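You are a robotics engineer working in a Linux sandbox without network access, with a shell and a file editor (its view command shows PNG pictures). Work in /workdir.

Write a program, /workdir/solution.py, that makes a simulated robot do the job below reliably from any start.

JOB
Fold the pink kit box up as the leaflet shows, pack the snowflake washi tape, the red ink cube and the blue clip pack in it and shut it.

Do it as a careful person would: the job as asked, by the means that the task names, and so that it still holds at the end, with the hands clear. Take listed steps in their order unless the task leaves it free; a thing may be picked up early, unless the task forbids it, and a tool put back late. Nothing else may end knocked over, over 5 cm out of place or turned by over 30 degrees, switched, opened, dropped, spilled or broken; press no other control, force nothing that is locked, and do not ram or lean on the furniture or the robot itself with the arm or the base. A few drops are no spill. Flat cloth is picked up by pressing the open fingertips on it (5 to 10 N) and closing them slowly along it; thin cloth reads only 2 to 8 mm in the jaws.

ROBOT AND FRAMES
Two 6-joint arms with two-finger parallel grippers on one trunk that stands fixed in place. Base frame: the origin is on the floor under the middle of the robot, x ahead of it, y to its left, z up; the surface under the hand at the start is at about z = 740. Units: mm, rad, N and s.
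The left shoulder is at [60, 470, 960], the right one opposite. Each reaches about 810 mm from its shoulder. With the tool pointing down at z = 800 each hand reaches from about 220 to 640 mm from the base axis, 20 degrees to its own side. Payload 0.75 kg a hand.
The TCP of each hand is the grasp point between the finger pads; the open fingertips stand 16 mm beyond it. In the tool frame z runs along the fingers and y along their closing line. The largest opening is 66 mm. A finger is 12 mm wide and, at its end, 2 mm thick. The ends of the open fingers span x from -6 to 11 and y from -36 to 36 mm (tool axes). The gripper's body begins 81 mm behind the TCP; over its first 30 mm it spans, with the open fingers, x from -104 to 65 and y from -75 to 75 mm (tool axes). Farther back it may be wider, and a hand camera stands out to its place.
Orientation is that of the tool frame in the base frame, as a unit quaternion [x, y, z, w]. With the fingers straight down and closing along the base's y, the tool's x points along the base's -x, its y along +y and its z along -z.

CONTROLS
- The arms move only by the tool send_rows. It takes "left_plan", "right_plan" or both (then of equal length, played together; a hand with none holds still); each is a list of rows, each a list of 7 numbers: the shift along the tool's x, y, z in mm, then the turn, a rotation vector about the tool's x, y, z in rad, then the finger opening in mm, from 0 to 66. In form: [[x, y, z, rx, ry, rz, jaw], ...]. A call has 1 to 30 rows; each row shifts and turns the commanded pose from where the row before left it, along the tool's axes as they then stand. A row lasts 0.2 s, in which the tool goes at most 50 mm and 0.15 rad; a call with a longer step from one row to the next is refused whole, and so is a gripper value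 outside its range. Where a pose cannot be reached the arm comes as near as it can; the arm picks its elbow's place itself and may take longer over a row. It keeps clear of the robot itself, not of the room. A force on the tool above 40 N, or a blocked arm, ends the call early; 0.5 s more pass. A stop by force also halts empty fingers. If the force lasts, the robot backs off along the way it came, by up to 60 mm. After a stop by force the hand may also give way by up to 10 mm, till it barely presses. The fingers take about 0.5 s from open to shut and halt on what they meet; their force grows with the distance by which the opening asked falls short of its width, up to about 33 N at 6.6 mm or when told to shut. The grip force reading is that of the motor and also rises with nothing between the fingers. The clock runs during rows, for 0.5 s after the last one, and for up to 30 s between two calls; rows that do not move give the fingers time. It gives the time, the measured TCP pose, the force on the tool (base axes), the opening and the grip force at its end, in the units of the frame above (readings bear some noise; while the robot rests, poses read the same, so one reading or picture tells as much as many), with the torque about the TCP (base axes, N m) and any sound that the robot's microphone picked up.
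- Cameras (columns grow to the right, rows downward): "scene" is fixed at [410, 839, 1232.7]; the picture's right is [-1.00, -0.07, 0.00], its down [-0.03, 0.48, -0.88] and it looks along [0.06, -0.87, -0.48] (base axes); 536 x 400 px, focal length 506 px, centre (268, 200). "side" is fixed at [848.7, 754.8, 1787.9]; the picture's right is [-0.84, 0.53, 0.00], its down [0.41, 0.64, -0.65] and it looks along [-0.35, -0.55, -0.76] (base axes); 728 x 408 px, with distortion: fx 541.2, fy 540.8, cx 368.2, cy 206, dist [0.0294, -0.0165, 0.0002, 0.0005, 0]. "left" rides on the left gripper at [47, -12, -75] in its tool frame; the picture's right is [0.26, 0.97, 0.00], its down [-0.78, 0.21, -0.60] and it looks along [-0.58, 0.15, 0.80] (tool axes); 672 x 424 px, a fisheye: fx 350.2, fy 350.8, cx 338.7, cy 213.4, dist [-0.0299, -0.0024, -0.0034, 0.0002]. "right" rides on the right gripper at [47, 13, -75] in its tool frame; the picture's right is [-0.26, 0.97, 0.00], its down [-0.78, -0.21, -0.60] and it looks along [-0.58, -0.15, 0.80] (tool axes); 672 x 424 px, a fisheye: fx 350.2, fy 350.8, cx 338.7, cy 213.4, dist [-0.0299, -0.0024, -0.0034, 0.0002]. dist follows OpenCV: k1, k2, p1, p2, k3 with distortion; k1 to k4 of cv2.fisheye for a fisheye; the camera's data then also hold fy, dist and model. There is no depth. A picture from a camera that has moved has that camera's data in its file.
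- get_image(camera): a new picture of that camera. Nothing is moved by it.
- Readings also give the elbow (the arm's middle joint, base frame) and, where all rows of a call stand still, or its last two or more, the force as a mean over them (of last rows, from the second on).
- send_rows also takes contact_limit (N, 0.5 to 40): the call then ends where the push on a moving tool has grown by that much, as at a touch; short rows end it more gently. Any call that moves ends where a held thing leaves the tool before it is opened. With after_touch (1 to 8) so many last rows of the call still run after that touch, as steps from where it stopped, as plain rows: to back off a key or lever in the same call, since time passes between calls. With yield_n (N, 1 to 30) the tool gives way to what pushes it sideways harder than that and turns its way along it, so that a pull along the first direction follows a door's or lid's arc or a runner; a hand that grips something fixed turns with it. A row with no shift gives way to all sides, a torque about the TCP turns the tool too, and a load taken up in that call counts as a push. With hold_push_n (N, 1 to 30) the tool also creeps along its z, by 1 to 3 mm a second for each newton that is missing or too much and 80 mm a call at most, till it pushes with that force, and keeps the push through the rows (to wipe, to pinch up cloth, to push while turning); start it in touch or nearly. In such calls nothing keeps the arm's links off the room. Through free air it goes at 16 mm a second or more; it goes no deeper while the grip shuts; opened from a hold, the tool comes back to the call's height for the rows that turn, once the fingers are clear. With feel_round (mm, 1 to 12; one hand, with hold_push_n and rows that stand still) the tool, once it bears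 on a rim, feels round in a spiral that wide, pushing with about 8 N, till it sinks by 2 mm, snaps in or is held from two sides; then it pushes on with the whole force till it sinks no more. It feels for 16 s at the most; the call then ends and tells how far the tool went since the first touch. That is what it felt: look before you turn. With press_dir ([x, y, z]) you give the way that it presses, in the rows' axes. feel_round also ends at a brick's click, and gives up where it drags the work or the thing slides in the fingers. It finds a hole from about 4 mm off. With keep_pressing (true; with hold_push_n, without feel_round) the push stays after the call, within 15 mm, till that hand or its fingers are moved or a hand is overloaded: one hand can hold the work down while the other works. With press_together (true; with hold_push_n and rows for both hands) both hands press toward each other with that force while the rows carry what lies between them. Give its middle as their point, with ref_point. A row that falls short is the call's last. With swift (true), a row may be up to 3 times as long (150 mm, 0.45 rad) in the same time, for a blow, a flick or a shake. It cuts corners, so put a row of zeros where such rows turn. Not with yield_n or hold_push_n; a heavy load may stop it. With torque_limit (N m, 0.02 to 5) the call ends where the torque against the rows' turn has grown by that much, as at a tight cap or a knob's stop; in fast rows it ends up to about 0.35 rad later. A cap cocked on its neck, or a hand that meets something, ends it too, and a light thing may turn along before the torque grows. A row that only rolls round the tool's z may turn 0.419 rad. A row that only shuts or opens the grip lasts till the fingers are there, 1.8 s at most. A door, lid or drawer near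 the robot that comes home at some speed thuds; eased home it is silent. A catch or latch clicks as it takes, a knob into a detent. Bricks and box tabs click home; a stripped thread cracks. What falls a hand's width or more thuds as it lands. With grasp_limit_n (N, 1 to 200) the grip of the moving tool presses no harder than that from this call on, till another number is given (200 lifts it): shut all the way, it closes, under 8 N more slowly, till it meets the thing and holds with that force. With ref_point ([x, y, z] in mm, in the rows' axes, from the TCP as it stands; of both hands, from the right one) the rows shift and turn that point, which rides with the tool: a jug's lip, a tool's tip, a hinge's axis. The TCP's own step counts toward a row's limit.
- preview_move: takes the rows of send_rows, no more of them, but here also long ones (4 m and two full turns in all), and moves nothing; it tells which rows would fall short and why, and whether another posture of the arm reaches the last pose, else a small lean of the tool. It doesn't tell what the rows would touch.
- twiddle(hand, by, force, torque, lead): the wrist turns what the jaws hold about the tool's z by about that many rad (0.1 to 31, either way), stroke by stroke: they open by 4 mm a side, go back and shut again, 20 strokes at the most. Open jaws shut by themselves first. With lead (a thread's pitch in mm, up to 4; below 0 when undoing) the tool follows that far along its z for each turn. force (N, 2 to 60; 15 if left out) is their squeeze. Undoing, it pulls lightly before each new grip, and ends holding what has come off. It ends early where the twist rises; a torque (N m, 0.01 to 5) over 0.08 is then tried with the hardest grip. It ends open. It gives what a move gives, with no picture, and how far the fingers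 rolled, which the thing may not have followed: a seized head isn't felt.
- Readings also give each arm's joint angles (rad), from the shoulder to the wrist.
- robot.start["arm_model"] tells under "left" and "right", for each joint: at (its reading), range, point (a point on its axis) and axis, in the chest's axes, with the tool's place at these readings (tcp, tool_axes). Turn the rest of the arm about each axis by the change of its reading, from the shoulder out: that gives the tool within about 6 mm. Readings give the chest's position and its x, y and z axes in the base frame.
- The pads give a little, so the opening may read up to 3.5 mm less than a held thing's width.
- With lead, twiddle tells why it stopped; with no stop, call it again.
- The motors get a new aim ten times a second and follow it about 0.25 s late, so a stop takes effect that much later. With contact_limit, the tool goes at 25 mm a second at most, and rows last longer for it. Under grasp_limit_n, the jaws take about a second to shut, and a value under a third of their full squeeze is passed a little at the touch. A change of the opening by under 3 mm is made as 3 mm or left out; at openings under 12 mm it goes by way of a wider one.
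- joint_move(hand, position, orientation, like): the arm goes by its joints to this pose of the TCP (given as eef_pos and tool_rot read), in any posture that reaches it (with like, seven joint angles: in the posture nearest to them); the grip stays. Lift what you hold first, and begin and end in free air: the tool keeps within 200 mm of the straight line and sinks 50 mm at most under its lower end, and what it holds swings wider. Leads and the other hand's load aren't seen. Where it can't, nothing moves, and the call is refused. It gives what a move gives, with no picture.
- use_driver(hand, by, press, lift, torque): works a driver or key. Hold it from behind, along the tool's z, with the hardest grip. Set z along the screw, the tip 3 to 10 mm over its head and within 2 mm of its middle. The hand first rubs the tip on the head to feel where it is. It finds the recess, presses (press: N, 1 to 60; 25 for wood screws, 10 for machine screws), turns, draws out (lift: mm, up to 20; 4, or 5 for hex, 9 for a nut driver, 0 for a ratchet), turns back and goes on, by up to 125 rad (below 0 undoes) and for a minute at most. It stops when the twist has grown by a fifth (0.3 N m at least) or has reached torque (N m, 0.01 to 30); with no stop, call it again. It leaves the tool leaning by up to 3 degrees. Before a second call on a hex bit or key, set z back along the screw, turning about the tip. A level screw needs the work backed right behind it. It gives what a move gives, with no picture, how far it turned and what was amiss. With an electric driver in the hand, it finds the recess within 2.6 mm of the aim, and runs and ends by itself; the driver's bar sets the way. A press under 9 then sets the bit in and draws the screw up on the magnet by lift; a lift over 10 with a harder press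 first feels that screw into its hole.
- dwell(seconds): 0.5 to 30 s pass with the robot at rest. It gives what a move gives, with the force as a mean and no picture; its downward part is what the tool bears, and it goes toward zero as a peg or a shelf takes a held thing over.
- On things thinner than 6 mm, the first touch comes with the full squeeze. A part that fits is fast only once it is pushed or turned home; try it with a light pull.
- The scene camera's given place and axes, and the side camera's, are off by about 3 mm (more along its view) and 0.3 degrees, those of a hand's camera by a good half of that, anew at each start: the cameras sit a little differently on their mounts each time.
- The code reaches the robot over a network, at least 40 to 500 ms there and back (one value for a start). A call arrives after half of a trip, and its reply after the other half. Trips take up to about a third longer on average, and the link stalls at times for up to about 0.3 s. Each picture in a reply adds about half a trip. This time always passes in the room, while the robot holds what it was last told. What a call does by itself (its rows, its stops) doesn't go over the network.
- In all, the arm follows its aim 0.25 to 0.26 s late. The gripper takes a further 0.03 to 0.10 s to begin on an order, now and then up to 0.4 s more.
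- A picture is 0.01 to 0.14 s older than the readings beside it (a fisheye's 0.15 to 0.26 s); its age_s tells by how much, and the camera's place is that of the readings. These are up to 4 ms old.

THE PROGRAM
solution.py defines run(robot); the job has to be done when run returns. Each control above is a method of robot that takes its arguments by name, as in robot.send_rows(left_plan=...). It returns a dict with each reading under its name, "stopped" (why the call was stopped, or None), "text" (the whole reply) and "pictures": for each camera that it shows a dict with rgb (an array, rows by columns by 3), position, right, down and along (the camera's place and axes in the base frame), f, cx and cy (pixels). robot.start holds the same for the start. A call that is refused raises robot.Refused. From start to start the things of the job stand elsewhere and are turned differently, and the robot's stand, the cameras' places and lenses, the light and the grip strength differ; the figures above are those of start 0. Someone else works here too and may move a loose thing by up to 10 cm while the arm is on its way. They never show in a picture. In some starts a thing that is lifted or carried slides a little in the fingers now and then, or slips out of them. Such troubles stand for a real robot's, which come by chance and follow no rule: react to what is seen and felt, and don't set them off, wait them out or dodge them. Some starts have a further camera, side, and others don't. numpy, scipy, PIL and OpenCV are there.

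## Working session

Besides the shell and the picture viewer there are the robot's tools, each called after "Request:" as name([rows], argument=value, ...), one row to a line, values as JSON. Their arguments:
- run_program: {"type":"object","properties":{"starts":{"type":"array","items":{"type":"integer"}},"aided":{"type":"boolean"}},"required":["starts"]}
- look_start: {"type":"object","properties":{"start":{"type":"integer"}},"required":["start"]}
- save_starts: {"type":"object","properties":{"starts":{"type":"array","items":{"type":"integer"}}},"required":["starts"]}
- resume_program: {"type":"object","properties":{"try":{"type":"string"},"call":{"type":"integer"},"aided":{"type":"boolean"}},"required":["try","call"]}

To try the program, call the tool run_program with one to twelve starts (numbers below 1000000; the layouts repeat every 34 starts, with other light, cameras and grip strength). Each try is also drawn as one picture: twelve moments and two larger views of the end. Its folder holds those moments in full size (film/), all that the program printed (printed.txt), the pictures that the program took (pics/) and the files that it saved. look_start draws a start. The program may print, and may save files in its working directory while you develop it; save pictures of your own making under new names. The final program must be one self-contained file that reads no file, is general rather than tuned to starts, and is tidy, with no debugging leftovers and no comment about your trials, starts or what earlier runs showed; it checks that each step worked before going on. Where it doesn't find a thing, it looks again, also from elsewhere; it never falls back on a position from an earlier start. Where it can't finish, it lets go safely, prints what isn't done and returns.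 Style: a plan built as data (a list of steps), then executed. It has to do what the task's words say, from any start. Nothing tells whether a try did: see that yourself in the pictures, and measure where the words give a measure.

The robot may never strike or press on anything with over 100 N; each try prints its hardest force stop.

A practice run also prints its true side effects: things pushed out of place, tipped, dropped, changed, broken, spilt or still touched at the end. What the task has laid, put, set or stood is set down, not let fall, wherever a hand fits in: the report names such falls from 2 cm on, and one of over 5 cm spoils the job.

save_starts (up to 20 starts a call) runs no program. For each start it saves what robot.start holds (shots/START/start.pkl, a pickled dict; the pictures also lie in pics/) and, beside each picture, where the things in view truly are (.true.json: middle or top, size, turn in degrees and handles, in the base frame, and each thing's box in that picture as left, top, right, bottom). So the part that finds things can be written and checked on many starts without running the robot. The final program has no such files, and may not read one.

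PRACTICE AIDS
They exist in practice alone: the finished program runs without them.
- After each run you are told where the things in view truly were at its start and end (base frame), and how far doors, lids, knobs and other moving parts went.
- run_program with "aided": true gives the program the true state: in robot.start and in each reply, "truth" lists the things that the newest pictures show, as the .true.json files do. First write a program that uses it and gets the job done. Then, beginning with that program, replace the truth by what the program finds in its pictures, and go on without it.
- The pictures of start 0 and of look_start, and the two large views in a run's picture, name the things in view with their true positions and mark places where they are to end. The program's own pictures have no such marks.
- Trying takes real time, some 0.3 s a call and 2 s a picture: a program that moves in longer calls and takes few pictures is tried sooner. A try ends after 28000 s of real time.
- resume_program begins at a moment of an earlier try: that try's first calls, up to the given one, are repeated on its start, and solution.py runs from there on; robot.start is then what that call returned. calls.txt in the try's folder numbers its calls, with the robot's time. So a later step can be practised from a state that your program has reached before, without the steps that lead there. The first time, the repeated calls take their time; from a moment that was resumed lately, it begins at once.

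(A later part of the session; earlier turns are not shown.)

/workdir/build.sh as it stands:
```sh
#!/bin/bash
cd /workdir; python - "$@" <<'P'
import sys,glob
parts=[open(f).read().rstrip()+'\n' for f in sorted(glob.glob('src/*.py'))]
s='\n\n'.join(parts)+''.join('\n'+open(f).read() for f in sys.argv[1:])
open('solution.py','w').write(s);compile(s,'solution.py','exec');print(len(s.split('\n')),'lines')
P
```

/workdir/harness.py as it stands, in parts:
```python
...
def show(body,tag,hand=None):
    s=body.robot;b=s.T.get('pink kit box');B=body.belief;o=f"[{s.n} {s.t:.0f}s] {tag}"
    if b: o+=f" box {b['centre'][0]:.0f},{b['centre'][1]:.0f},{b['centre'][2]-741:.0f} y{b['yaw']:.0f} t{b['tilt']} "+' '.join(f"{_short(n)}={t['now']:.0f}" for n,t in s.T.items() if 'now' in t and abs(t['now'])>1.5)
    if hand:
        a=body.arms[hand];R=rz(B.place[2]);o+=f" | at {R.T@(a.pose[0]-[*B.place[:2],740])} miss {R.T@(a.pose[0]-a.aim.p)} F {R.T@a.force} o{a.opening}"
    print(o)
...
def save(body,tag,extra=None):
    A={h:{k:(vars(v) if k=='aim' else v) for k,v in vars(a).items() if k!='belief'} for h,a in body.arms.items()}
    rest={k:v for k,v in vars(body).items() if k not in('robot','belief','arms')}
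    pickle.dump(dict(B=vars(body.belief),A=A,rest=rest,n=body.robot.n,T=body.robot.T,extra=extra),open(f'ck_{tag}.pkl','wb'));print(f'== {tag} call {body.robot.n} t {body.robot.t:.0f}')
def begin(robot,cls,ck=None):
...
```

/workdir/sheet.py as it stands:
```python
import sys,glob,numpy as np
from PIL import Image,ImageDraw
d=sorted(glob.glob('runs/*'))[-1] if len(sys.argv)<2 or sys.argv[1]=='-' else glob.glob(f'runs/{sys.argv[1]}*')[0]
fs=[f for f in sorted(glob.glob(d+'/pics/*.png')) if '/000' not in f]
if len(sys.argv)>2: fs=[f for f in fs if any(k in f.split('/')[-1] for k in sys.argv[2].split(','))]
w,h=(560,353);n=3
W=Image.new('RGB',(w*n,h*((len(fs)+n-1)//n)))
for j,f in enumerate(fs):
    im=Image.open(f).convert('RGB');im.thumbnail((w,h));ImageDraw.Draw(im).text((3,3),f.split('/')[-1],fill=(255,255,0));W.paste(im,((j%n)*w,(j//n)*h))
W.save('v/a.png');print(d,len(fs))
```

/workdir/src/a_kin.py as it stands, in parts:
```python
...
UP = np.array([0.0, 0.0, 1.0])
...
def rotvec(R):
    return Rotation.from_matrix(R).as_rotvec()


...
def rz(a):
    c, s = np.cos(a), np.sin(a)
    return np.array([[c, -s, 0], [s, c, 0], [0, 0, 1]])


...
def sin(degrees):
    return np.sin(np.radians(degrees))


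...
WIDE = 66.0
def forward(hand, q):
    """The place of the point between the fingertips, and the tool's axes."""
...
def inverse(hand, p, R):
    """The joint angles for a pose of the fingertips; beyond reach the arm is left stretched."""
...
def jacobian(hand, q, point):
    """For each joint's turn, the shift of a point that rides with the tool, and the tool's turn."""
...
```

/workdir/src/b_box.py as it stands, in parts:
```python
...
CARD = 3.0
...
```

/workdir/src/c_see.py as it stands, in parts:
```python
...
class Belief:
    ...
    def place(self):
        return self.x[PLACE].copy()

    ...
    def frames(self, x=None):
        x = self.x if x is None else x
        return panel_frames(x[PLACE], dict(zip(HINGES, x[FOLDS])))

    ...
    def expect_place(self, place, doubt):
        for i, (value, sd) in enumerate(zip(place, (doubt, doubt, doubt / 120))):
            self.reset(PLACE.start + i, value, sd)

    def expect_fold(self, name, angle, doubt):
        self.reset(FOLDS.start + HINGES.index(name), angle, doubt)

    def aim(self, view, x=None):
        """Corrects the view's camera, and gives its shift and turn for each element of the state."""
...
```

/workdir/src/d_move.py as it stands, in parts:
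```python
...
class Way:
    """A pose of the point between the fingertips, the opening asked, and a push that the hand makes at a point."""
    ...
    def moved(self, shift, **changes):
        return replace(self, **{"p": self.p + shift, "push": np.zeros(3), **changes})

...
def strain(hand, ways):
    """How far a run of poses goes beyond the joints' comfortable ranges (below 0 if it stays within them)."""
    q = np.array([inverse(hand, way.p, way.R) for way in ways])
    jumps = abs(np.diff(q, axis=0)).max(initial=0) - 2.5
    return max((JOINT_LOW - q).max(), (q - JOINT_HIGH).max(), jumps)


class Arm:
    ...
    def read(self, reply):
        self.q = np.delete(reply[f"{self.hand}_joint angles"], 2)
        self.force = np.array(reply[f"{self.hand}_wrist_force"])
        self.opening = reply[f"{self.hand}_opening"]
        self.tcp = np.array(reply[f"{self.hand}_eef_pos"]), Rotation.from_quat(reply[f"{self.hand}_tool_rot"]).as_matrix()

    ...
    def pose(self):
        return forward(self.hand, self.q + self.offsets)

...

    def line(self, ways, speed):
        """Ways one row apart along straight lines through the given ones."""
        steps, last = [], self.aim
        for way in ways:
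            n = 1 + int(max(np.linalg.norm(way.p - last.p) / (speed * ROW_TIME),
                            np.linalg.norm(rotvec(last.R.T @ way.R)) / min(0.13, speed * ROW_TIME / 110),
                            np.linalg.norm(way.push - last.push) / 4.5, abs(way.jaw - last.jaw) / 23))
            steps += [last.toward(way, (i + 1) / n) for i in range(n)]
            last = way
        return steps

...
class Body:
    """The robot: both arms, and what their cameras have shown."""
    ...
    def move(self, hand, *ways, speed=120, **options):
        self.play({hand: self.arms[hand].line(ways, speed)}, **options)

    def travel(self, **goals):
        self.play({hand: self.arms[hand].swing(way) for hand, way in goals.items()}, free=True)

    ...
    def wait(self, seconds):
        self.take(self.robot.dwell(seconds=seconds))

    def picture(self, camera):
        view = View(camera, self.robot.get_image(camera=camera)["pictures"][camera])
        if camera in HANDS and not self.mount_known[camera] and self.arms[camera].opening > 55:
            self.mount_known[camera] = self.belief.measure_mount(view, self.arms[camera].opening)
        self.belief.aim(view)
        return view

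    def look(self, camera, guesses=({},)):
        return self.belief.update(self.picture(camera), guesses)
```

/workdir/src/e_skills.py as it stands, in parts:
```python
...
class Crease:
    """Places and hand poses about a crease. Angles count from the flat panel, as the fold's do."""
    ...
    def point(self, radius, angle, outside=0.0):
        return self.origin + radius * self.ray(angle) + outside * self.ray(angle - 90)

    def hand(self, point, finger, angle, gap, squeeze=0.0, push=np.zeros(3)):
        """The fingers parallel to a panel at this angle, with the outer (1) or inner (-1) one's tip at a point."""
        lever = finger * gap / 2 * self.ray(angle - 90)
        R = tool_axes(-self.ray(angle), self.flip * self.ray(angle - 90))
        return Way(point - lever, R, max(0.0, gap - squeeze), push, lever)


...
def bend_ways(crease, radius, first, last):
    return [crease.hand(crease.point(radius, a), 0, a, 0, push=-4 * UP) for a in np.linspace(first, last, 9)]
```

View /workdir/runs/017_start19/film.png

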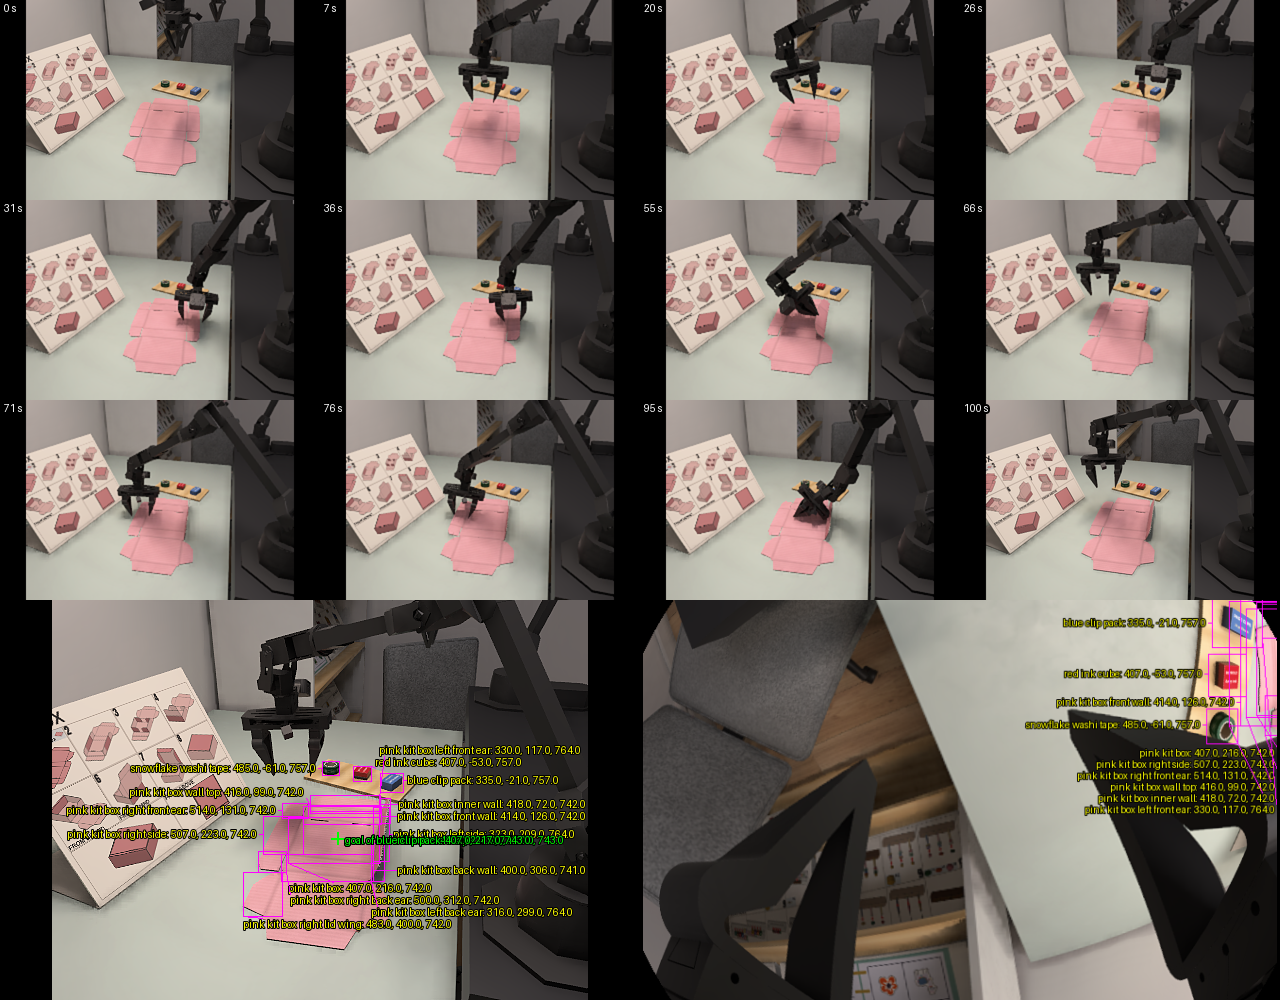

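```bash
cd /workdir; ls -la v pics | head -60; cat runs/017_start19/calls.txt | cut -c1-200 | sed -n 1,30p
```

```text
pics:
total 8
drwxr-xr-x 2 agent agent 4096 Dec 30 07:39 .
drwxr-xr-x 8 agent agent 4096 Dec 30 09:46 ..

v:
total 44696
drwxr-xr-x 2 agent agent     4096 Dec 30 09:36 .
drwxr-xr-x 8 agent agent     4096 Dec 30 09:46 ..
-rw-r--r-- 1 agent agent  1161127 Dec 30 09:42 a.png
-rw-r--r-- 1 agent agent 37668271 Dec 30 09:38 looks6.pkl
-rw-r--r-- 1 agent agent   789003 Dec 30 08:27 scene0.png
-rw-r--r-- 1 agent agent  1195215 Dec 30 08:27 side0.png
-rw-r--r-- 1 agent agent  2537783 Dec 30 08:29 sides0.png
-rw-r--r-- 1 agent agent  2399762 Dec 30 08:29 sides1.png
1 2.4 s joint_move
2 3.8 s joint_move
3 7.0 s send_rows
4 7.0 s get_image
5 13.3 s send_rows
6 13.4 s get_image
7 19.5 s send_rows
8 19.6 s get_image
9 25.7 s send_rows
10 25.8 s get_image
11 27.5 s send_rows
12 28.3 s send_rows
13 29.2 s send_rows
14 30.0 s send_rows
15 30.8 s send_rows
16 32.6 s send_rows
17 34.1 s send_rows
18 36.0 s send_rows
19 38.9 s send_rows
20 41.0 s send_rows
21 43.9 s send_rows
22 46.2 s send_rows
23 46.3 s get_image
24 55.0 s dwell
25 57.5 s send_rows
26 59.5 s send_rows
27 59.6 s get_image
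28 65.8 s send_rows
29 65.9 s get_image
30 67.6 s send_rows
```

View /workdir/v/scene0.png

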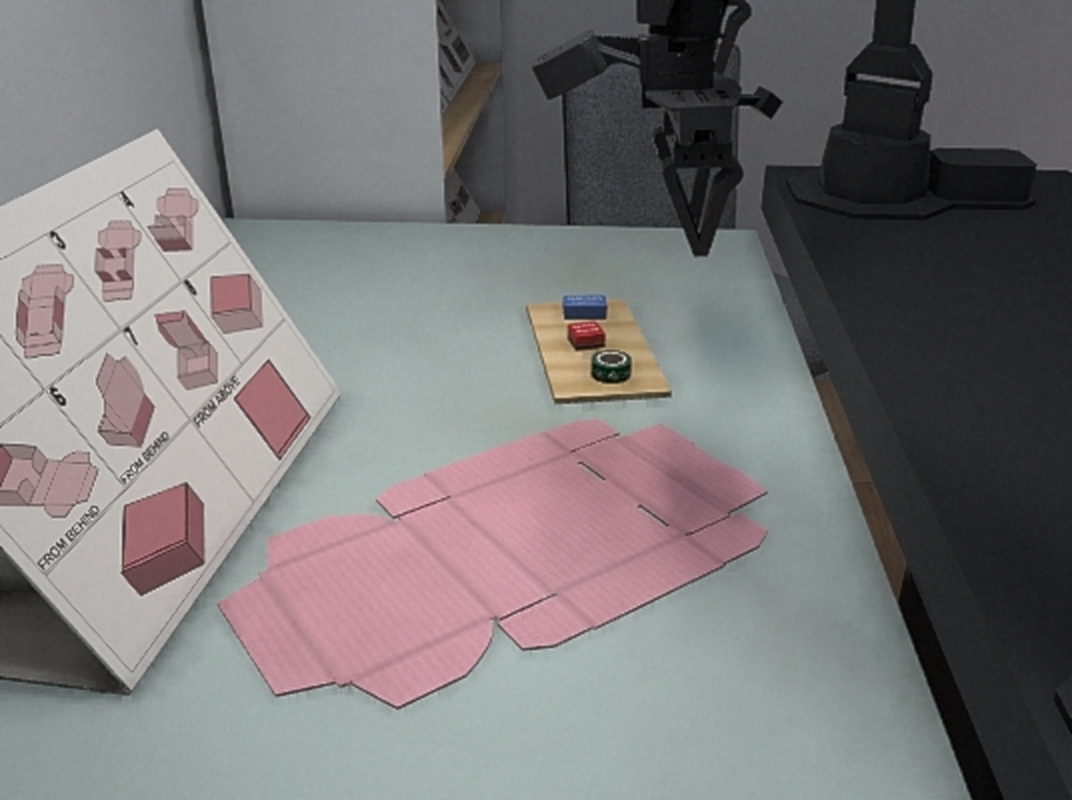

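```bash
cd /workdir; cat > x2.py <<'E'
def lift2(crease, length, N, lean0, over):
    inside = min(13.0, WIDE - length - 6)
    anchor, press = crease.point(inside, 180, CARD / 2), -N * UP
    span = length + inside
    above = crease.hand(anchor + 7 * UP, -1, lean0, span + 6)
    down = [crease.hand(anchor, -1, lean0, span + 6), crease.hand(anchor, -1, lean0, span + 6, push=press)]
    squeeze = [crease.hand(anchor, -1, lean0, span, over, press)] * 4
    roll = []
    for lean in np.r_[lean0-86:10:1.5, 10:44:3]:
        angle = lean + np.degrees(np.arcsin(inside * sin(lean) / length))
        gap = np.linalg.norm(crease.point(length, angle) - anchor)
        roll.append(crease.hand(anchor, -1, 87 + lean, gap, over, press))
    back = [crease.hand(anchor, -1, 130, WIDE, push=press/2)] * 2 + [crease.hand(anchor, -1, 90, WIDE, push=press / 5)]
    return above, down, squeeze, roll, back
def run(robot):
    b=begin(robot,Body,'/workdir/runs/017_start19/ck_cal.pkl');B=b.belief;L=b.arms['left']
    for name,N,S,lean0 in(('left side',22,16,86),('right side',22,16,86)):
        c=Crease(B.frames(),name,0,1)
        b.travel(left=lift2(c,47.3,N,lean0,12)[0].moved(90*UP));b.look('left')
        c=Crease(B.frames(),name,0,1);above,down,squeeze,roll,back=lift2(c,47.3,N,lean0,12)
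        b.move('left',above.moved(12*UP),above,speed=100,free=True);show(b,'above','left')
        b.move('left',*down,speed=15);show(b,'down','left');print(b.robot.last['left_wrist_torque'],np.degrees(rotvec(L.pose[1]@L.aim.R.T)))
        b.move('left',*squeeze,grasp_limit_n=S);show(b,'squeeze','left');b.picture('left')
        for i in range(0,len(roll),3):
            b.move('left',*roll[i:i+3]);show(b,'roll','left');print('      ',b.robot.last['left_finger_force'],np.degrees(rotvec(L.pose[1]@L.aim.R.T)))
            if i in(3,9): b.picture('left')
        b.move('left',*back,speed=80);show(b,'back','left')
        b.move('left',L.aim.moved(80*UP))
E
./build.sh harness.py x2.py
```

```text
797 lines
```

Request:
resume_program(try="017_start19", call=8, aided=true)

```text
start 19: the program ran to its end; ended at 69 s after 34 calls; force stops 0; side effects: none; picture: runs/018_start19/film.png
truly, at the start (base frame, mm): pink kit box middle [411.0, 219.0, 741.0], turned 7.0 degrees; snowflake washi tape middle [485.0, -61.0, 757.0], turned -85.0 degrees; pink kit box inside top [410.0, 220.0, 743.0], turned 7.0 degrees; red ink cube middle [407.0, -53.0, 757.0], turned 83.0 degrees; blue clip pack middle [335.0, -21.0, 757.0], turned 69.0 degrees; pink kit box back wall middle [400.0, 308.0, 741.0], turned to -0.0 degrees (shut 90.0, open 0.0); pink kit box left back ear middle [301.0, 295.0, 741.0], turned to 0.0 degrees (shut 90.0, open 0.0); pink kit box left side middle [311.0, 206.0, 741.0], turned to -0.0 degrees (shut 90.0, open 0.0); pink kit box lid middle [389.0, 392.0, 741.0], turned to -0.0 degrees (shut 90.0, open 0.0); pink kit box left lid wing middle [300.0, 384.0, 741.0], turned to 0.0 degrees (shut 90.0, open 0.0); pink kit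 box right back ear middle [499.0, 320.0, 741.0], turned to 0.0 degrees (shut 90.0, open 0.0); pink kit box right side middle [510.0, 231.0, 741.0], turned to -0.0 degrees (shut 90.0, open 0.0); pink kit box front wall middle [422.0, 129.0, 741.0], turned to -0.0 degrees (shut 90.0, open 0.0); pink kit box left front ear middle [323.0, 115.0, 741.0], turned to -0.0 degrees (shut 90.0, open 0.0); pink kit box right lid wing middle [478.0, 406.0, 741.0], turned to 0.0 degrees (shut 90.0, open 0.0); pink kit box wall top middle [425.0, 102.0, 741.0], turned to -0.0 degrees (shut 90.0, open 0.0)
truly, at the end (base frame, mm): pink kit box middle [406.0, 213.0, 742.0], turned 7.0 degrees; snowflake washi tape middle [485.0, -61.0, 757.0], turned -85.0 degrees; pink kit box inside top [406.0, 214.0, 743.0], turned 7.0 degrees; red ink cube middle [407.0, -53.0, 757.0], turned 83.0 degrees; blue clip pack middle [335.0, -21.0, 757.0], turned 69.0 degrees; pink kit box right side middle [506.0, 224.0, 742.0], turned to 0.2 degrees (shut 90.0, open 0.0); pink kit box right back ear middle [495.0, 313.0, 742.0], turned to 0.4 degrees (shut 90.0, open 0.0); pink kit box right front ear middle [516.0, 132.0, 742.0], turned to 0.1 degrees (shut 90.0, open 0.0); pink kit box back wall middle [396.0, 302.0, 742.0], turned to 0.0 degrees (shut 90.0, open 0.0); pink kit box front wall middle [416.0, 123.0, 742.0], turned to 0.1 degrees (shut 90.0, open 0.0); pink kit box wall top middle [419.0, 96.0, 742.0], turned to -0.0 degrees (shut 90.0, open 0.0); pink kit box right lid wing middle [475.0, 400.0, 742.0], turned to 0.0 degrees (shut 90.0, open 0.0); pink kit box inner wall middle [422.0, 70.0, 742.0], turned to -0.0 degrees (shut 90.0, open 0.0); pink kit box left side middle [308.0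, 201.0, 749.0], turned to 18.5 degrees (shut 90.0, open 0.0); pink kit box lid middle [386.0, 387.0, 742.0], turned to -0.0 degrees (shut 90.0, open 0.0); pink kit box left back ear middle [298.0, 291.0, 749.0], turned to 0.0 degrees (shut 90.0, open 0.0)
truly, parts that move: pink kit box back wall turns from 90 (shut) to 0 (open) degrees: -0 at the start, -0 to -0 on the way, 0 at the end; pink kit box left back ear turns from 90 (shut) to 0 (open) degrees: 0 at the start, 0 to 0 on the way, 0 at the end; pink kit box left side turns from 90 (shut) to 0 (open) degrees: -0 at the start, -0 to 44.1 on the way, 18.5 at the end; pink kit box lid turns from 90 (shut) to 0 (open) degrees: -0 at the start, -0 to -0 on the way, -0 at the end; pink kit box left lid wing turns from 90 (shut) to 0 (open) degrees: 0 at the start, 0 to 0 on the way, 0 at the end; pink kit box right back ear turns from 90 (shut) to 0 (open) degrees: 0 at the start, 0 to 0.4 on the way, 0.4 at the end; pink kit box right side turns from 90 (shut) to 0 (open) degrees: -0 at the start, -0.1 to 0.2 on the way, 0.2 at the end; pink kit box front wall turns from 90 (shut) to 0 (open) degrees: -0 at the start, -0 to 0.1 on the way, 0.1 at the end
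.1  7.5 28. ] o50.9
       7.6 [0.7 1.2 1. ]
[16 34s] roll box 409,217,0 y7 t0 ls=9 | at [-98.7   3.2   6. ] miss [-5.2  3.2  0.7] F [-8.1  6.9 28.9] o50.9
       6.2 [0.8 1.2 0.7]
[18 36s] roll box 410,216,0 y6 t0 ls=15 | at [-97.9   3.4   8.6] miss [-4.9  3.4  0.5] F [-10.    7.9  29.9] o50.6
       7.5 [ 0.9  1.3 -0. ]
[19 37s] roll box 411,216,0 y6 t0 ls=24 | at [-96.1   3.   12.5] miss [-4.8  3.   0. ] F [-10.3   6.9  28.8] o49.9
       6.2 [ 1.4  0.3 -0.9]
[21 38s] roll box 412,215,0 y5 t0 ls=34 | at [-93.4   3.4  15.6] miss [-4.4  3.4 -0.7] F [-11.4   4.9  29.8] o49.3
       8.6 [ 1.4 -0.2 -2. ]
[22 39s] roll box 412,214,0 y5 t0 ls=43 | at [-90.1   3.   19.1] miss [-4.2  3.  -0.6] F [-13.    4.   32.4] o48.3
       10.6 [ 1.8 -0.8 -2.6]
[23 41s] roll box 412,214,0 y4 t0 ls=44 | at [-90.3   2.6  19.5] miss [-5.5  2.6 -1.1] F [-12.    5.1  33.2] o46.4
       13.2 [ 1.4 -0.7 -3.4]
[24 44s] back box 422,214,0 y6 t0 ls=18 | at [-96.2  -0.6   3.6] miss [ 0.6 -0.6  0.6] F [ 1.1 -1.2  4. ] o65.3
   look 27 left FAIL (33, 107) [408.4 218.2   7. ] ls=-0/18
[28 52s] above box 422,214,1 y6 t0 ls=18 | at [98.1  0.5  8.7] miss [1.4 0.5 1. ] F [ 0.2 -1.   1.1] o65.6
[29 55s] down box 423,214,1 y6 t0 ls=18 | at [99.2  0.3  5.2] miss [2.5 0.3 4.5] F [-7.4  2.2 27. ] o63.7
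[0.28, -0.59, 0.26] [ 0.6 -1.  -0.8]
[30 56s] squeeze box 422,215,1 y6 t0 ls=18 | at [105.6   0.6   4.4] miss [11.8  0.6  3.5] F [ 6.2 -2.5 13.6] o49.0
[32 58s] roll box 420,214,0 y6 t0 ls=18 | at [102.8   1.6   4.7] miss [9.1 1.6 1.7] F [ 7.5 -2.7 13.1] o47.4
       0.1 [ 0.  -1.7  0.1]
[33 59s] roll box 417,215,0 y6 t0 ls=18 | at [99.4  3.2  6.3] miss [5.9 3.2 0.9] F [ 7.4 -3.1 11.1] o47.0
       0.1 [-0.2 -0.8  0.6]
[35 60s] roll box 415,215,0 y7 t0 ls=18 | at [96.   3.7  7.6] miss [ 3.   3.7 -0.6] F [ 6.6 -2.6 10.2] o46.7
       0.0 [-0.4  0.2  0.9]
[36 61s] roll box 413,214,0 y7 t0 ls=18 | at [93.6  4.8 11.2] miss [ 2.2  4.8 -1.3] F [ 6.7 -2.4 11.6] o46.4
       0.0 [-0.9  0.9  2.1]
[38 63s] roll box 411,214,0 y7 t0 ls=18 | at [89.6  5.3 14.4] miss [ 0.6  5.3 -2. ] F [ 6.7 -1.9 12.2] o46.1
       0.1 [-1.3  0.9  2.9]
[39 64s] roll box 411,214,0 y7 t0 ls=18 | at [85.7  5.5 16.5] miss [-0.2  5.5 -3.1] F [ 4.5 -1.  13.4] o41.0
       0.0 [-2.1  1.5  3.4]
[40 65s] roll box 411,214,0 y7 t0 ls=18 | at [85.4  5.2 17.4] miss [ 0.6  5.2 -3.3] F [ 3.3  1.4 19.5] o40.3
       0.0 [-2.1  1.5  3.5]
[41 68s] back box 406,213,0 y7 t0 ls=18 | at [96.8  1.5  3.8] miss [-0.   1.5  0.8] F [-4.8  4.3  9.1] o65.9
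```

```bash
cd /workdir; head -12 runs/018_start19/printed.txt; python sheet.py
```

```text
   look 10 left ok (162, 163) [408.4 218.2   7. ] 
[11 28s] above box 411,219,0 y7 t0  | at [-98.7   0.7   8.9] miss [-2.   0.7  1.2] F [ 0.8 -0.2  1.2] o65.9
[12 30s] down box 411,219,0 y7 t0  | at [-100.4    3.7    2.3] miss [-3.7  3.7  1.6] F [-0.7  5.3 36.4] o65.6
[-0.28, 1.13, -0.36] [0.5 1.2 0.8]
[13 31s] squeeze box 409,218,0 y7 t0  | at [-99.3   3.8   1.8] miss [-5.6  3.8  0.9] F [-9.5  9.3 32.4] o51.2
[15 32s] roll box 409,217,0 y7 t0 ls=4 | at [-99.5   3.8   3.4] miss [-5.8  3.8  0.4] F [-7.1  7.5 28. ] o50.9
       7.6 [0.7 1.2 1. ]
[16 34s] roll box 409,217,0 y7 t0 ls=9 | at [-98.7   3.2   6. ] miss [-5.2  3.2  0.7] F [-8.1  6.9 28.9] o50.9
       6.2 [0.8 1.2 0.7]
[18 36s] roll box 410,216,0 y6 t0 ls=15 | at [-97.9   3.4   8.6] miss [-4.9  3.4  0.5] F [-10.    7.9  29.9] o50.6
       7.5 [ 0.9  1.3 -0. ]
[19 37s] roll box 411,216,0 y6 t0 ls=24 | at [-96.1   3.   12.5] miss [-4.8  3.   0. ] F [-10.3   6.9  28.8] o49.9
runs/018_start19 9
```

View /workdir/v/a.png

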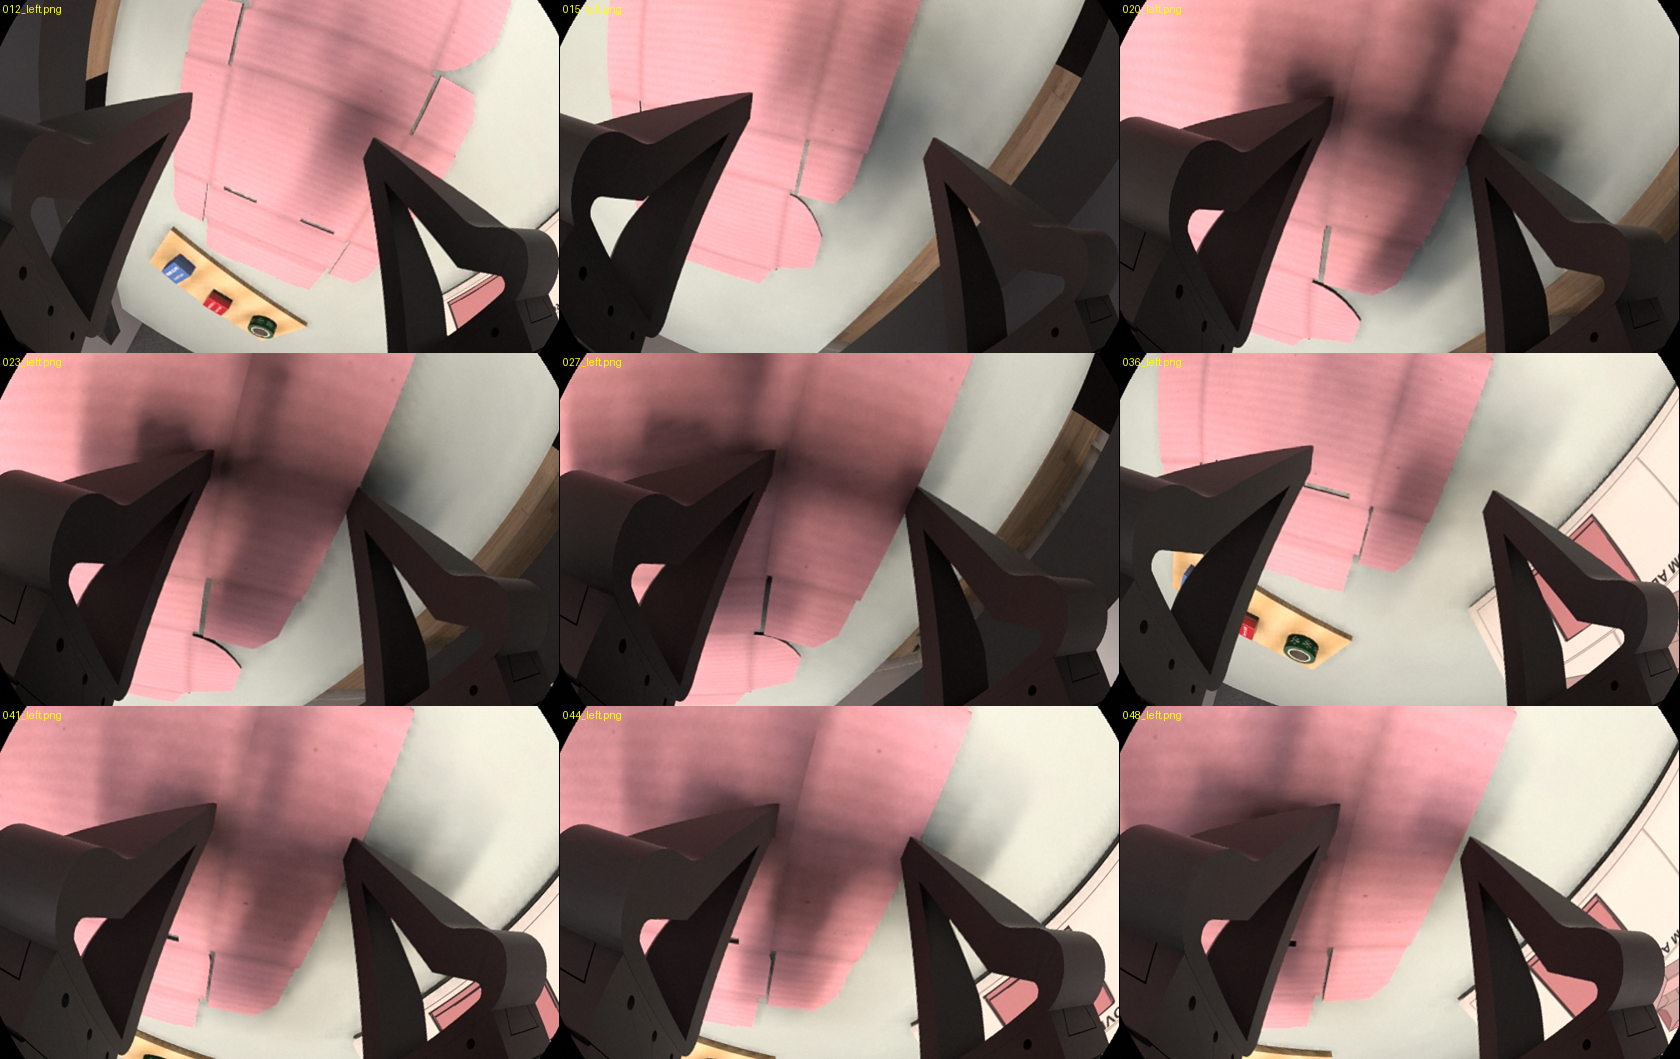

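```bash
cd /workdir
python - <<'E'
s=open('src/d_move.py').read()
s=s.replace('''    def line(self, ways, speed):''','''    def landing(self, way):
        """Ways that bring the hand onto a surface with every joint moving the way that it will have to push."""
        q = inverse(self.hand, way.p, way.R)
        give = self.give(way, q)
        back = give * 4 / np.linalg.norm(jacobian(self.hand, q, way.p)[:3] @ give)
        return [Way(*forward(self.hand, q - back * k), way.jaw) for k in (1, 0.5, 0)] + [way]

    def line(self, ways, speed):''')
open('src/d_move.py','w').write(s)
s=open('harness.py').read()
s+='''
_take=Body.take;JL=[]
def _tk(b,reply):
    _take(b,reply)
    for h,a in b.arms.items(): JL.append((b.robot.n,h,a.q_command.copy(),a.q.copy(),a.sense.copy(),a.force.copy(),reply[h+'_wrist_torque'],a.aim.push.copy(),a.lag.copy()))
    pickle.dump(JL,open('joints.pkl','wb'))
Body.take=_tk
def rot(b,h):
    a=b.arms[h];print('      grip',b.robot.last[h+'_finger_force'],'rot',rz(b.belief.place[2]).T@np.degrees(rotvec(a.pose[1]@a.aim.R.T)))
'''
open('harness.py','w').write(s)
E
cat > x2.py <<'E'
def lift_ways(crease, length):
    inside = min(14.0, WIDE - length - 5)
    anchor, press = crease.point(inside, 180, CARD / 2), -18 * UP
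    span = length + inside
    down = crease.hand(anchor, -1, 87, WIDE, push=press)
    squeeze = [crease.hand(anchor, -1, lean, span, over, press) for lean, over in ((87, 4), (87, 4), (87, 4), (88, 8), (88, 8), (89, 13), (89, 13))]
    return down, squeeze
def roll_ways(crease,length,inside):
    anchor, press = crease.point(inside, 180, CARD / 2), -18 * UP
    roll = []
    for lean in np.r_[3:10:1.5, 10:50:3]:
        angle = lean + np.degrees(np.arcsin(inside * sin(lean) / length))
        gap = np.linalg.norm(crease.point(length, angle) - anchor)
        roll.append(crease.hand(anchor, -1, 87 + lean, gap, 10, press))
    return roll
def pinch_ways(crease, length, angle):
    depth = length * sin(angle) - 3
    ways = []
    for a in np.linspace(angle, 90, 8):
        gap = min(WIDE, depth / np.tan(np.radians(a)) + CARD / sin(a))
        ways.append(crease.hand(crease.point(length, a, CARD / 2) - (depth + 1) * UP, 1, 90, gap, 10))
    return ways, length - depth - 1
def run(robot):
    b=begin(robot,Body,'/workdir/runs/017_start19/ck_cal.pkl');B=b.belief;L=b.arms['left']
    for name in('left side','right side'):
        c=Crease(B.frames(),name,0,1)
        b.travel(left=lift_ways(c,47.3)[0].moved(90*UP));b.look('left')
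        c=Crease(B.frames(),name,0,1);down,squeeze=lift_ways(c,47.3);land=L.landing(down)
        b.move('left',land[0].moved(8*UP),land[0],speed=100,free=True);show(b,'above','left')
        b.move('left',*land[1:],speed=15);show(b,'down','left');rot(b,'left')
        b.move('left',*squeeze,grasp_limit_n=12);show(b,'squeeze','left');rot(b,'left')
        roll=roll_ways(c,47.3,L.opening+2-47.3)
        b.move('left',*roll[:7]);show(b,'roll','left');rot(b,'left')
        b.move('left',*roll[7:]);show(b,'roll','left');rot(b,'left')
        w=L.aim;b.move('left',w.moved(3*UP,jaw=w.jaw+8),w.moved(8*UP,jaw=66));show(b,'open','left')
        ways,r=pinch_ways(c,47.3,22)
        over=c.hand(c.point(47.3+7,0,-CARD),1,90,66)
        b.move('left',over.moved(22*UP),over);show(b,'over','left')
        b.move('left',*ways,ways[-1],ways[-1],grasp_limit_n=30);show(b,'pinch','left');b.picture('left')
        b.move('left',*bend_ways(c,r,90,138));show(b,'bent','left');b.picture('side');b.wait(8);show(b,'held','left')
        b.move('left',*bend_ways(c,r,138,85));w=L.aim
        b.move('left',w.moved(0,jaw=40),w.moved(40*UP,jaw=40),w.moved(100*UP,jaw=66));show(b,'off','left')
        B.expect_place(B.place,10);B.expect_fold(name,80,12);b.look('left',({name:80},{name:0},{name:30}))
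        save(b,name[0])
E
./build.sh harness.py x2.py
```

```text
829 lines
```

Request:
resume_program(try="017_start19", call=8, aided=true)

```text
start 19: the program ran to its end; ended at 100 s after 34 calls; force stops 0; side effects: none; picture: runs/019_start19/film.png
truly, at the start (base frame, mm): pink kit box middle [411.0, 219.0, 741.0], turned 7.0 degrees; snowflake washi tape middle [485.0, -61.0, 757.0], turned -85.0 degrees; pink kit box inside top [410.0, 220.0, 743.0], turned 7.0 degrees; red ink cube middle [407.0, -53.0, 757.0], turned 83.0 degrees; blue clip pack middle [335.0, -21.0, 757.0], turned 69.0 degrees; pink kit box back wall middle [400.0, 308.0, 741.0], turned to -0.0 degrees (shut 90.0, open 0.0); pink kit box left back ear middle [301.0, 295.0, 741.0], turned to 0.0 degrees (shut 90.0, open 0.0); pink kit box left side middle [311.0, 206.0, 741.0], turned to -0.0 degrees (shut 90.0, open 0.0); pink kit box lid middle [389.0, 392.0, 741.0], turned to -0.0 degrees (shut 90.0, open 0.0); pink kit box left lid wing middle [300.0, 384.0, 741.0], turned to 0.0 degrees (shut 90.0, open 0.0); pink kit box right back ear middle [499.0, 320.0, 741.0], turned to 0.0 degrees (shut 90.0, open 0.0); pink kit box right side middle [510.0, 231.0, 741.0], turned to -0.0 degrees (shut 90.0, open 0.0); pink kit box front wall middle [422.0, 129.0, 741.0], turned to -0.0 degrees (shut 90.0, open 0.0); pink kit box left front ear middle [323.0, 115.0, 741.0], turned to -0.0 degrees (shut 90.0, open 0.0); pink kit box right lid wing middle [478.0, 406.0, 741.0], turned to 0.0 degrees (shut 90.0, open 0.0); pink kit box wall top middle [425.0, 102.0, 741.0], turned to -0.0 degrees (shut 90.0, open 0.0)
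truly, at the end (base frame, mm): pink kit box middle [408.0, 219.0, 742.0], turned 5.0 degrees; snowflake washi tape middle [485.0, -61.0, 757.0], turned -85.0 degrees; pink kit box inside top [408.0, 221.0, 743.0], turned 5.0 degrees; red ink cube middle [407.0, -53.0, 757.0], turned 83.0 degrees; blue clip pack middle [335.0, -21.0, 757.0], turned 69.0 degrees; pink kit box right side middle [508.0, 228.0, 742.0], turned to 0.2 degrees (shut 90.0, open 0.0); pink kit box right back ear middle [500.0, 317.0, 742.0], turned to 0.8 degrees (shut 90.0, open 0.0); pink kit box right front ear middle [515.0, 135.0, 742.0], turned to 0.1 degrees (shut 90.0, open 0.0); pink kit box back wall middle [400.0, 309.0, 742.0], turned to -0.0 degrees (shut 90.0, open 0.0); pink kit box front wall middle [415.0, 129.0, 742.0], turned to 0.0 degrees (shut 90.0, open 0.0); pink kit box wall top middle [418.0, 102.0, 742.0], turned to -0.0 degrees (shut 90.0, open 0.0); pink kit box left side middle [328.0, 213.0, 765.0], turned to 80.6 degrees (shut 90.0, open 0.0); pink kit box inner wall middle [420.0, 76.0, 742.0], turned to -0.0 degrees (shut 90.0, open 0.0); pink kit box right lid wing middle [482.0, 404.0, 742.0], turned to 0.2 degrees (shut 90.0, open 0.0); pink kit box left back ear middle [320.0, 302.0, 765.0], turned to -1.0 degrees (shut 90.0, open 0.0); pink kit box left front ear middle [335.0, 120.0, 765.0], turned to -1.1 degrees (shut 90.0, open 0.0)
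truly, parts that move: pink kit box back wall turns from 90 (shut) to 0 (open) degrees: -0 at the start, -0 to 0.5 on the way, -0 at the end; pink kit box left back ear turns from 90 (shut) to 0 (open) degrees: 0 at the start, -4.4 to 0 on the way, -1 at the end; pink kit box left side turns from 90 (shut) to 0 (open) degrees: -0 at the start, -0 to 137.7 on the way, 80.6 at the end; pink kit box lid turns from 90 (shut) to 0 (open) degrees: -0 at the start, -0 to -0 on the way, 0 at the end; pink kit box left lid wing turns from 90 (shut) to 0 (open) degrees: 0 at the start, 0 to 0 on the way, 0 at the end; pink kit box right back ear turns from 90 (shut) to 0 (open) degrees: 0 at the start, 0 to 0.8 on the way, 0.8 at the end; pink kit box right side turns from 90 (shut) to 0 (open) degrees: -0 at the start, -0 to 3 on the way, 0.2 at the end; pink kit box front wall turns from 90 (shut) to 0 (open) degrees: -0 at the start, -0 to 0.2 on the way, 0 at the end
,218,0 y7 t0 ls=15 | at [-94.3   0.3   8.6] miss [-0.9  0.3  0.5] F [-6.8  2.9 21.7] o56.3
      grip 12.2 rot [0.2 0.  0.1]
[15 37s] roll box 411,217,0 y6 t0 ls=15 | at [-82.1   0.3  20.2] miss [ 0.8  0.3 -1.9] F [-6.6 -1.1 25.1] o44.2
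      grip 0.0 rot [ 0.7 -2.4 -2.7]
[16 39s] open box 419,218,0 y7 t0 ls=15 | at [-80.6  -2.1  29.3] miss [ 2.3 -2.1 -0.8] F [ 0.3 -3.1 -1.1] o65.3
[17 41s] over box 419,219,1 y7 t0 ls=15 | at [-96.5  -1.1   5.4] miss [ 1.3 -1.1  0.9] F [ 1.1 -0.3  0.3] o65.6
[18 44s] pinch box 425,216,0 y7 t0 ls=74 | at [-74.4  -5.   38.7] miss [ 2.1 -5.   5.7] F [-3.9  3.4 10.7] o4.2
[20 46s] bent box 420,218,0 y6 t0 ls=137 | at [-39.9  -3.4  28.6] miss [13.1 -3.4  5.9] F [ 3.1 -1.  16.1] o1.9
[22 55s] held box 419,218,0 y6 t0 lbe=-4 ls=138 lfe=-4 | at [-39.6  -3.3  28.1] miss [13.4 -3.3  5.5] F [ 3.2 -1.6 14.4] o2.2
[24 60s] off box 418,219,1 y7 t0 ls=81 | at [-79.9  -0.8 132. ] miss [-0.7 -0.8 -0.9] F [ 1.3  0.3 -2. ] o65.9
   look 25 left ok (143, 144) [414.3 219.    6.8] 
== l call 25 t 60
   look 27 left ok (96, 95) [414.9 218.    6.6] 
[28 68s] above box 418,219,1 y7 t0 ls=81 | at [97.6 -1.2  2.9] miss [ 0.7  0.4 -1.9] F [-1.  -0.1  1. ] o65.9
[29 70s] down box 418,219,0 y7 t0 ls=81 | at [98.  -2.4  2.5] miss [ 2.3 -2.4  1.2] F [ 2.9 -2.8 18.9] o65.9
      grip 0.1 rot [-0.3 -0.9 -0.5]
[30 72s] squeeze box 418,219,0 y7 t0 ls=81 rs=3 | at [94.  -1.9  3.9] miss [ 0.7 -1.9  1.5] F [ 3.5 -2.3 12.1] o57.6
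      grip 11.5 rot [-0.  -1.2 -0.9]
[31 74s] roll box 417,219,0 y7 t0 ls=81 | at [91.  -1.8  8.7] miss [-2.2 -1.8  0.6] F [ 3.9 -3.5  9.7] o48.6
      grip 0.1 rot [-0.6 -0.2  0.5]
[32 77s] roll box 415,219,0 y7 t0 ls=81 | at [80.3  1.4 19.7] miss [-2.5  1.4 -2.4] F [ 0.2  0.8 18.2] o42.6
      grip 0.1 rot [-1.9  1.8  2.4]
[33 79s] open box 410,218,1 y6 t1 ls=81 | at [82.4 -2.5 29.5] miss [-0.4 -2.5 -0.7] F [ 1.6 -1.9 -1. ] o65.6
[34 81s] over box 405,219,1 y5 t0 ls=81 | at [95.1  1.7  3.9] miss [-2.7  1.7 -0.6] F [-3.2  2.2  0. ] o65.6
[35 84s] pinch box 408,219,1 y5 t0 ls=81 | at [74.5 -0.5 31.3] miss [-2.  -0.5 -1.8] F [ 3.6 -2.3 -1.6] o0.0
[37 87s] bent box 408,219,1 y5 t0 ls=81 | at [46.6  0.4 14.8] miss [-6.4  0.4 -7.8] F [ 0.9 -0.6  1.2] o0.0
[39 95s] held box 408,219,1 y5 t0 ls=81 | at [45.7  0.9 13.9] miss [-7.3  0.9 -8.7] F [ 0.6 -0.4  1. ] o0.0
[41 100s] off box 408,219,1 y5 t0 ls=81 | at [ 80.6   1.6 130.1] miss [ 1.4  1.6 -2.9] F [ 0.   0.3 -2.6] o65.9
   look 42 left ok (103, 103) [406.4 219.3   4.5] 
== r call 42 t 100
```

```bash
cd /workdir; head -16 $(ls -d runs/* | tail -1)/printed.txt
```

```text
   look 10 left ok (164, 166) [408.  218.4   7.1] 
[11 28s] above box 411,219,0 y7 t0  | at [-95.9  -0.8   4.1] miss [-2.4  1.4  0.4] F [ 0.1 -1.9  2.3] o65.9
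[12 29s] down box 411,219,0 y7 t0  | at [-95.7   0.1   2. ] miss [0.1 0.1 0.7] F [ 2.8  1.3 24.7] o65.0
      grip 0.1 rot [0.  0.3 0.9]
[13 31s] squeeze box 410,218,0 y7 t0 ls=3 | at [-95.1  -0.    3. ] miss [-1.8 -0.   0.5] F [-5.5  5.5 24.1] o57.3
      grip 11.5 rot [0.5 0.6 0.8]
[14 34s] roll box 410,218,0 y7 t0 ls=15 | at [-94.3   0.3   8.6] miss [-0.9  0.3  0.5] F [-6.8  2.9 21.7] o56.3
      grip 12.2 rot [0.2 0.  0.1]
[15 37s] roll box 411,217,0 y6 t0 ls=15 | at [-82.1   0.3  20.2] miss [ 0.8  0.3 -1.9] F [-6.6 -1.1 25.1] o44.2
      grip 0.0 rot [ 0.7 -2.4 -2.7]
[16 39s] open box 419,218,0 y7 t0 ls=15 | at [-80.6  -2.1  29.3] miss [ 2.3 -2.1 -0.8] F [ 0.3 -3.1 -1.1] o65.3
[17 41s] over box 419,219,1 y7 t0 ls=15 | at [-96.5  -1.1   5.4] miss [ 1.3 -1.1  0.9] F [ 1.1 -0.3  0.3] o65.6
[18 44s] pinch box 425,216,0 y7 t0 ls=74 | at [-74.4  -5.   38.7] miss [ 2.1 -5.   5.7] F [-3.9  3.4 10.7] o4.2
[20 46s] bent box 420,218,0 y6 t0 ls=137 | at [-39.9  -3.4  28.6] miss [13.1 -3.4  5.9] F [ 3.1 -1.  16.1] o1.9
[22 55s] held box 419,218,0 y6 t0 lbe=-4 ls=138 lfe=-4 | at [-39.6  -3.3  28.1] miss [13.4 -3.3  5.5] F [ 3.2 -1.6 14.4] o2.2
[24 60s] off box 418,219,1 y7 t0 ls=81 | at [-79.9  -0.8 132. ] miss [-0.7 -0.8 -0.9] F [ 1.3  0.3 -2. ] o65.9
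```

```bash
cd /workdir; cat > x2.py <<'E'
def lift_ways(crease, length):
    edge = crease.point(length, 0, CARD / 2)
    gap = min(WIDE, length + 19)
    down = crease.hand(edge + 5 * crease.out, 1, 84, gap, push=-3 * UP)
    edge = edge - 2 * crease.out
    slide = [crease.hand(edge - 2 * crease.out, 1, 84, gap, push=-3 * UP), crease.hand(edge, 1, 85, gap, push=-18 * UP)]
    squeeze = []
    for lean, over in ((85.5, 3.5), (86.2, 3.5), (86.8, 7), (87.4, 10.5), (88, 14), (88.6, 17.5), (89.2, 17.5)):
        w = crease.hand(edge, 1, lean, gap - min(over, 9), push=-18 * UP)
        squeeze.append(replace(w, p=w.p + UP * max(0, lean - 87), jaw=gap - over, lever=w.lever * np.clip((87 - lean) / 1.5, -1, 1)))
    return down, slide, squeeze
def roll_ways(crease,length,inside):
    anchor, press = crease.point(inside, 180, CARD / 2), -18 * UP
    roll = []
    for lean in np.r_[3:10:1.5, 10:50:3]:
        angle = lean + np.degrees(np.arcsin(inside * sin(lean) / length))
        gap = np.linalg.norm(crease.point(length, angle) - anchor)
        roll.append(crease.hand(anchor, -1, 87 + lean, gap, 10, press))
    return roll
def run(robot):
    b=begin(robot,Body,'/workdir/runs/017_start19/ck_cal.pkl');B=b.belief;L=b.arms['left']
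    for name,ln,S in(('right side',47.3,10),('left side',47.3,10),('left lid wing',39.7,10),('right lid wing',39.7,10),('lid flap',39.8,10)):
        al=(12 if 'left' in name else -12) if 'wing' in name else 0
        flip=min((1,-1),key=lambda f:strain('left',lift_ways(Crease(B.frames(),name,al,f),ln)[2]+roll_ways(Crease(B.frames(),name,al,f),ln,10)))
        c=Crease(B.frames(),name,al,flip)
        b.travel(left=lift_ways(c,ln)[0].moved(90*UP));b.look('left')
        c=Crease(B.frames(),name,al,flip);down,slide,squeeze=lift_ways(c,ln);land=L.landing(down)
        b.move('left',land[0].moved(8*UP,jaw=down.jaw),land[0],speed=100,free=True)
        b.move('left',*land[1:],*slide,speed=15);show(b,'down','left');rot(b,'left')
        b.move('left',*squeeze,grasp_limit_n=S);show(b,'squeeze','left');rot(b,'left')
        c.origin=c.origin+c.out*((L.pose[0]-c.origin)@c.out+L.opening/2+1-ln)
        roll=roll_ways(c,ln,L.opening+2-ln)
        b.move('left',*roll[:7]);show(b,'roll','left');rot(b,'left')
        b.move('left',*roll[7:]);show(b,'roll','left');rot(b,'left')
        w=L.aim;b.move('left',w.moved(3*UP,jaw=w.jaw),w.moved(8*UP,jaw=w.jaw+14),w.moved(60*UP,jaw=66));show(b,'open','left')
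        B.expect_place(B.place,10);B.expect_fold(name,20,10)
E
./build.sh harness.py x2.py
```

```text
821 lines
```

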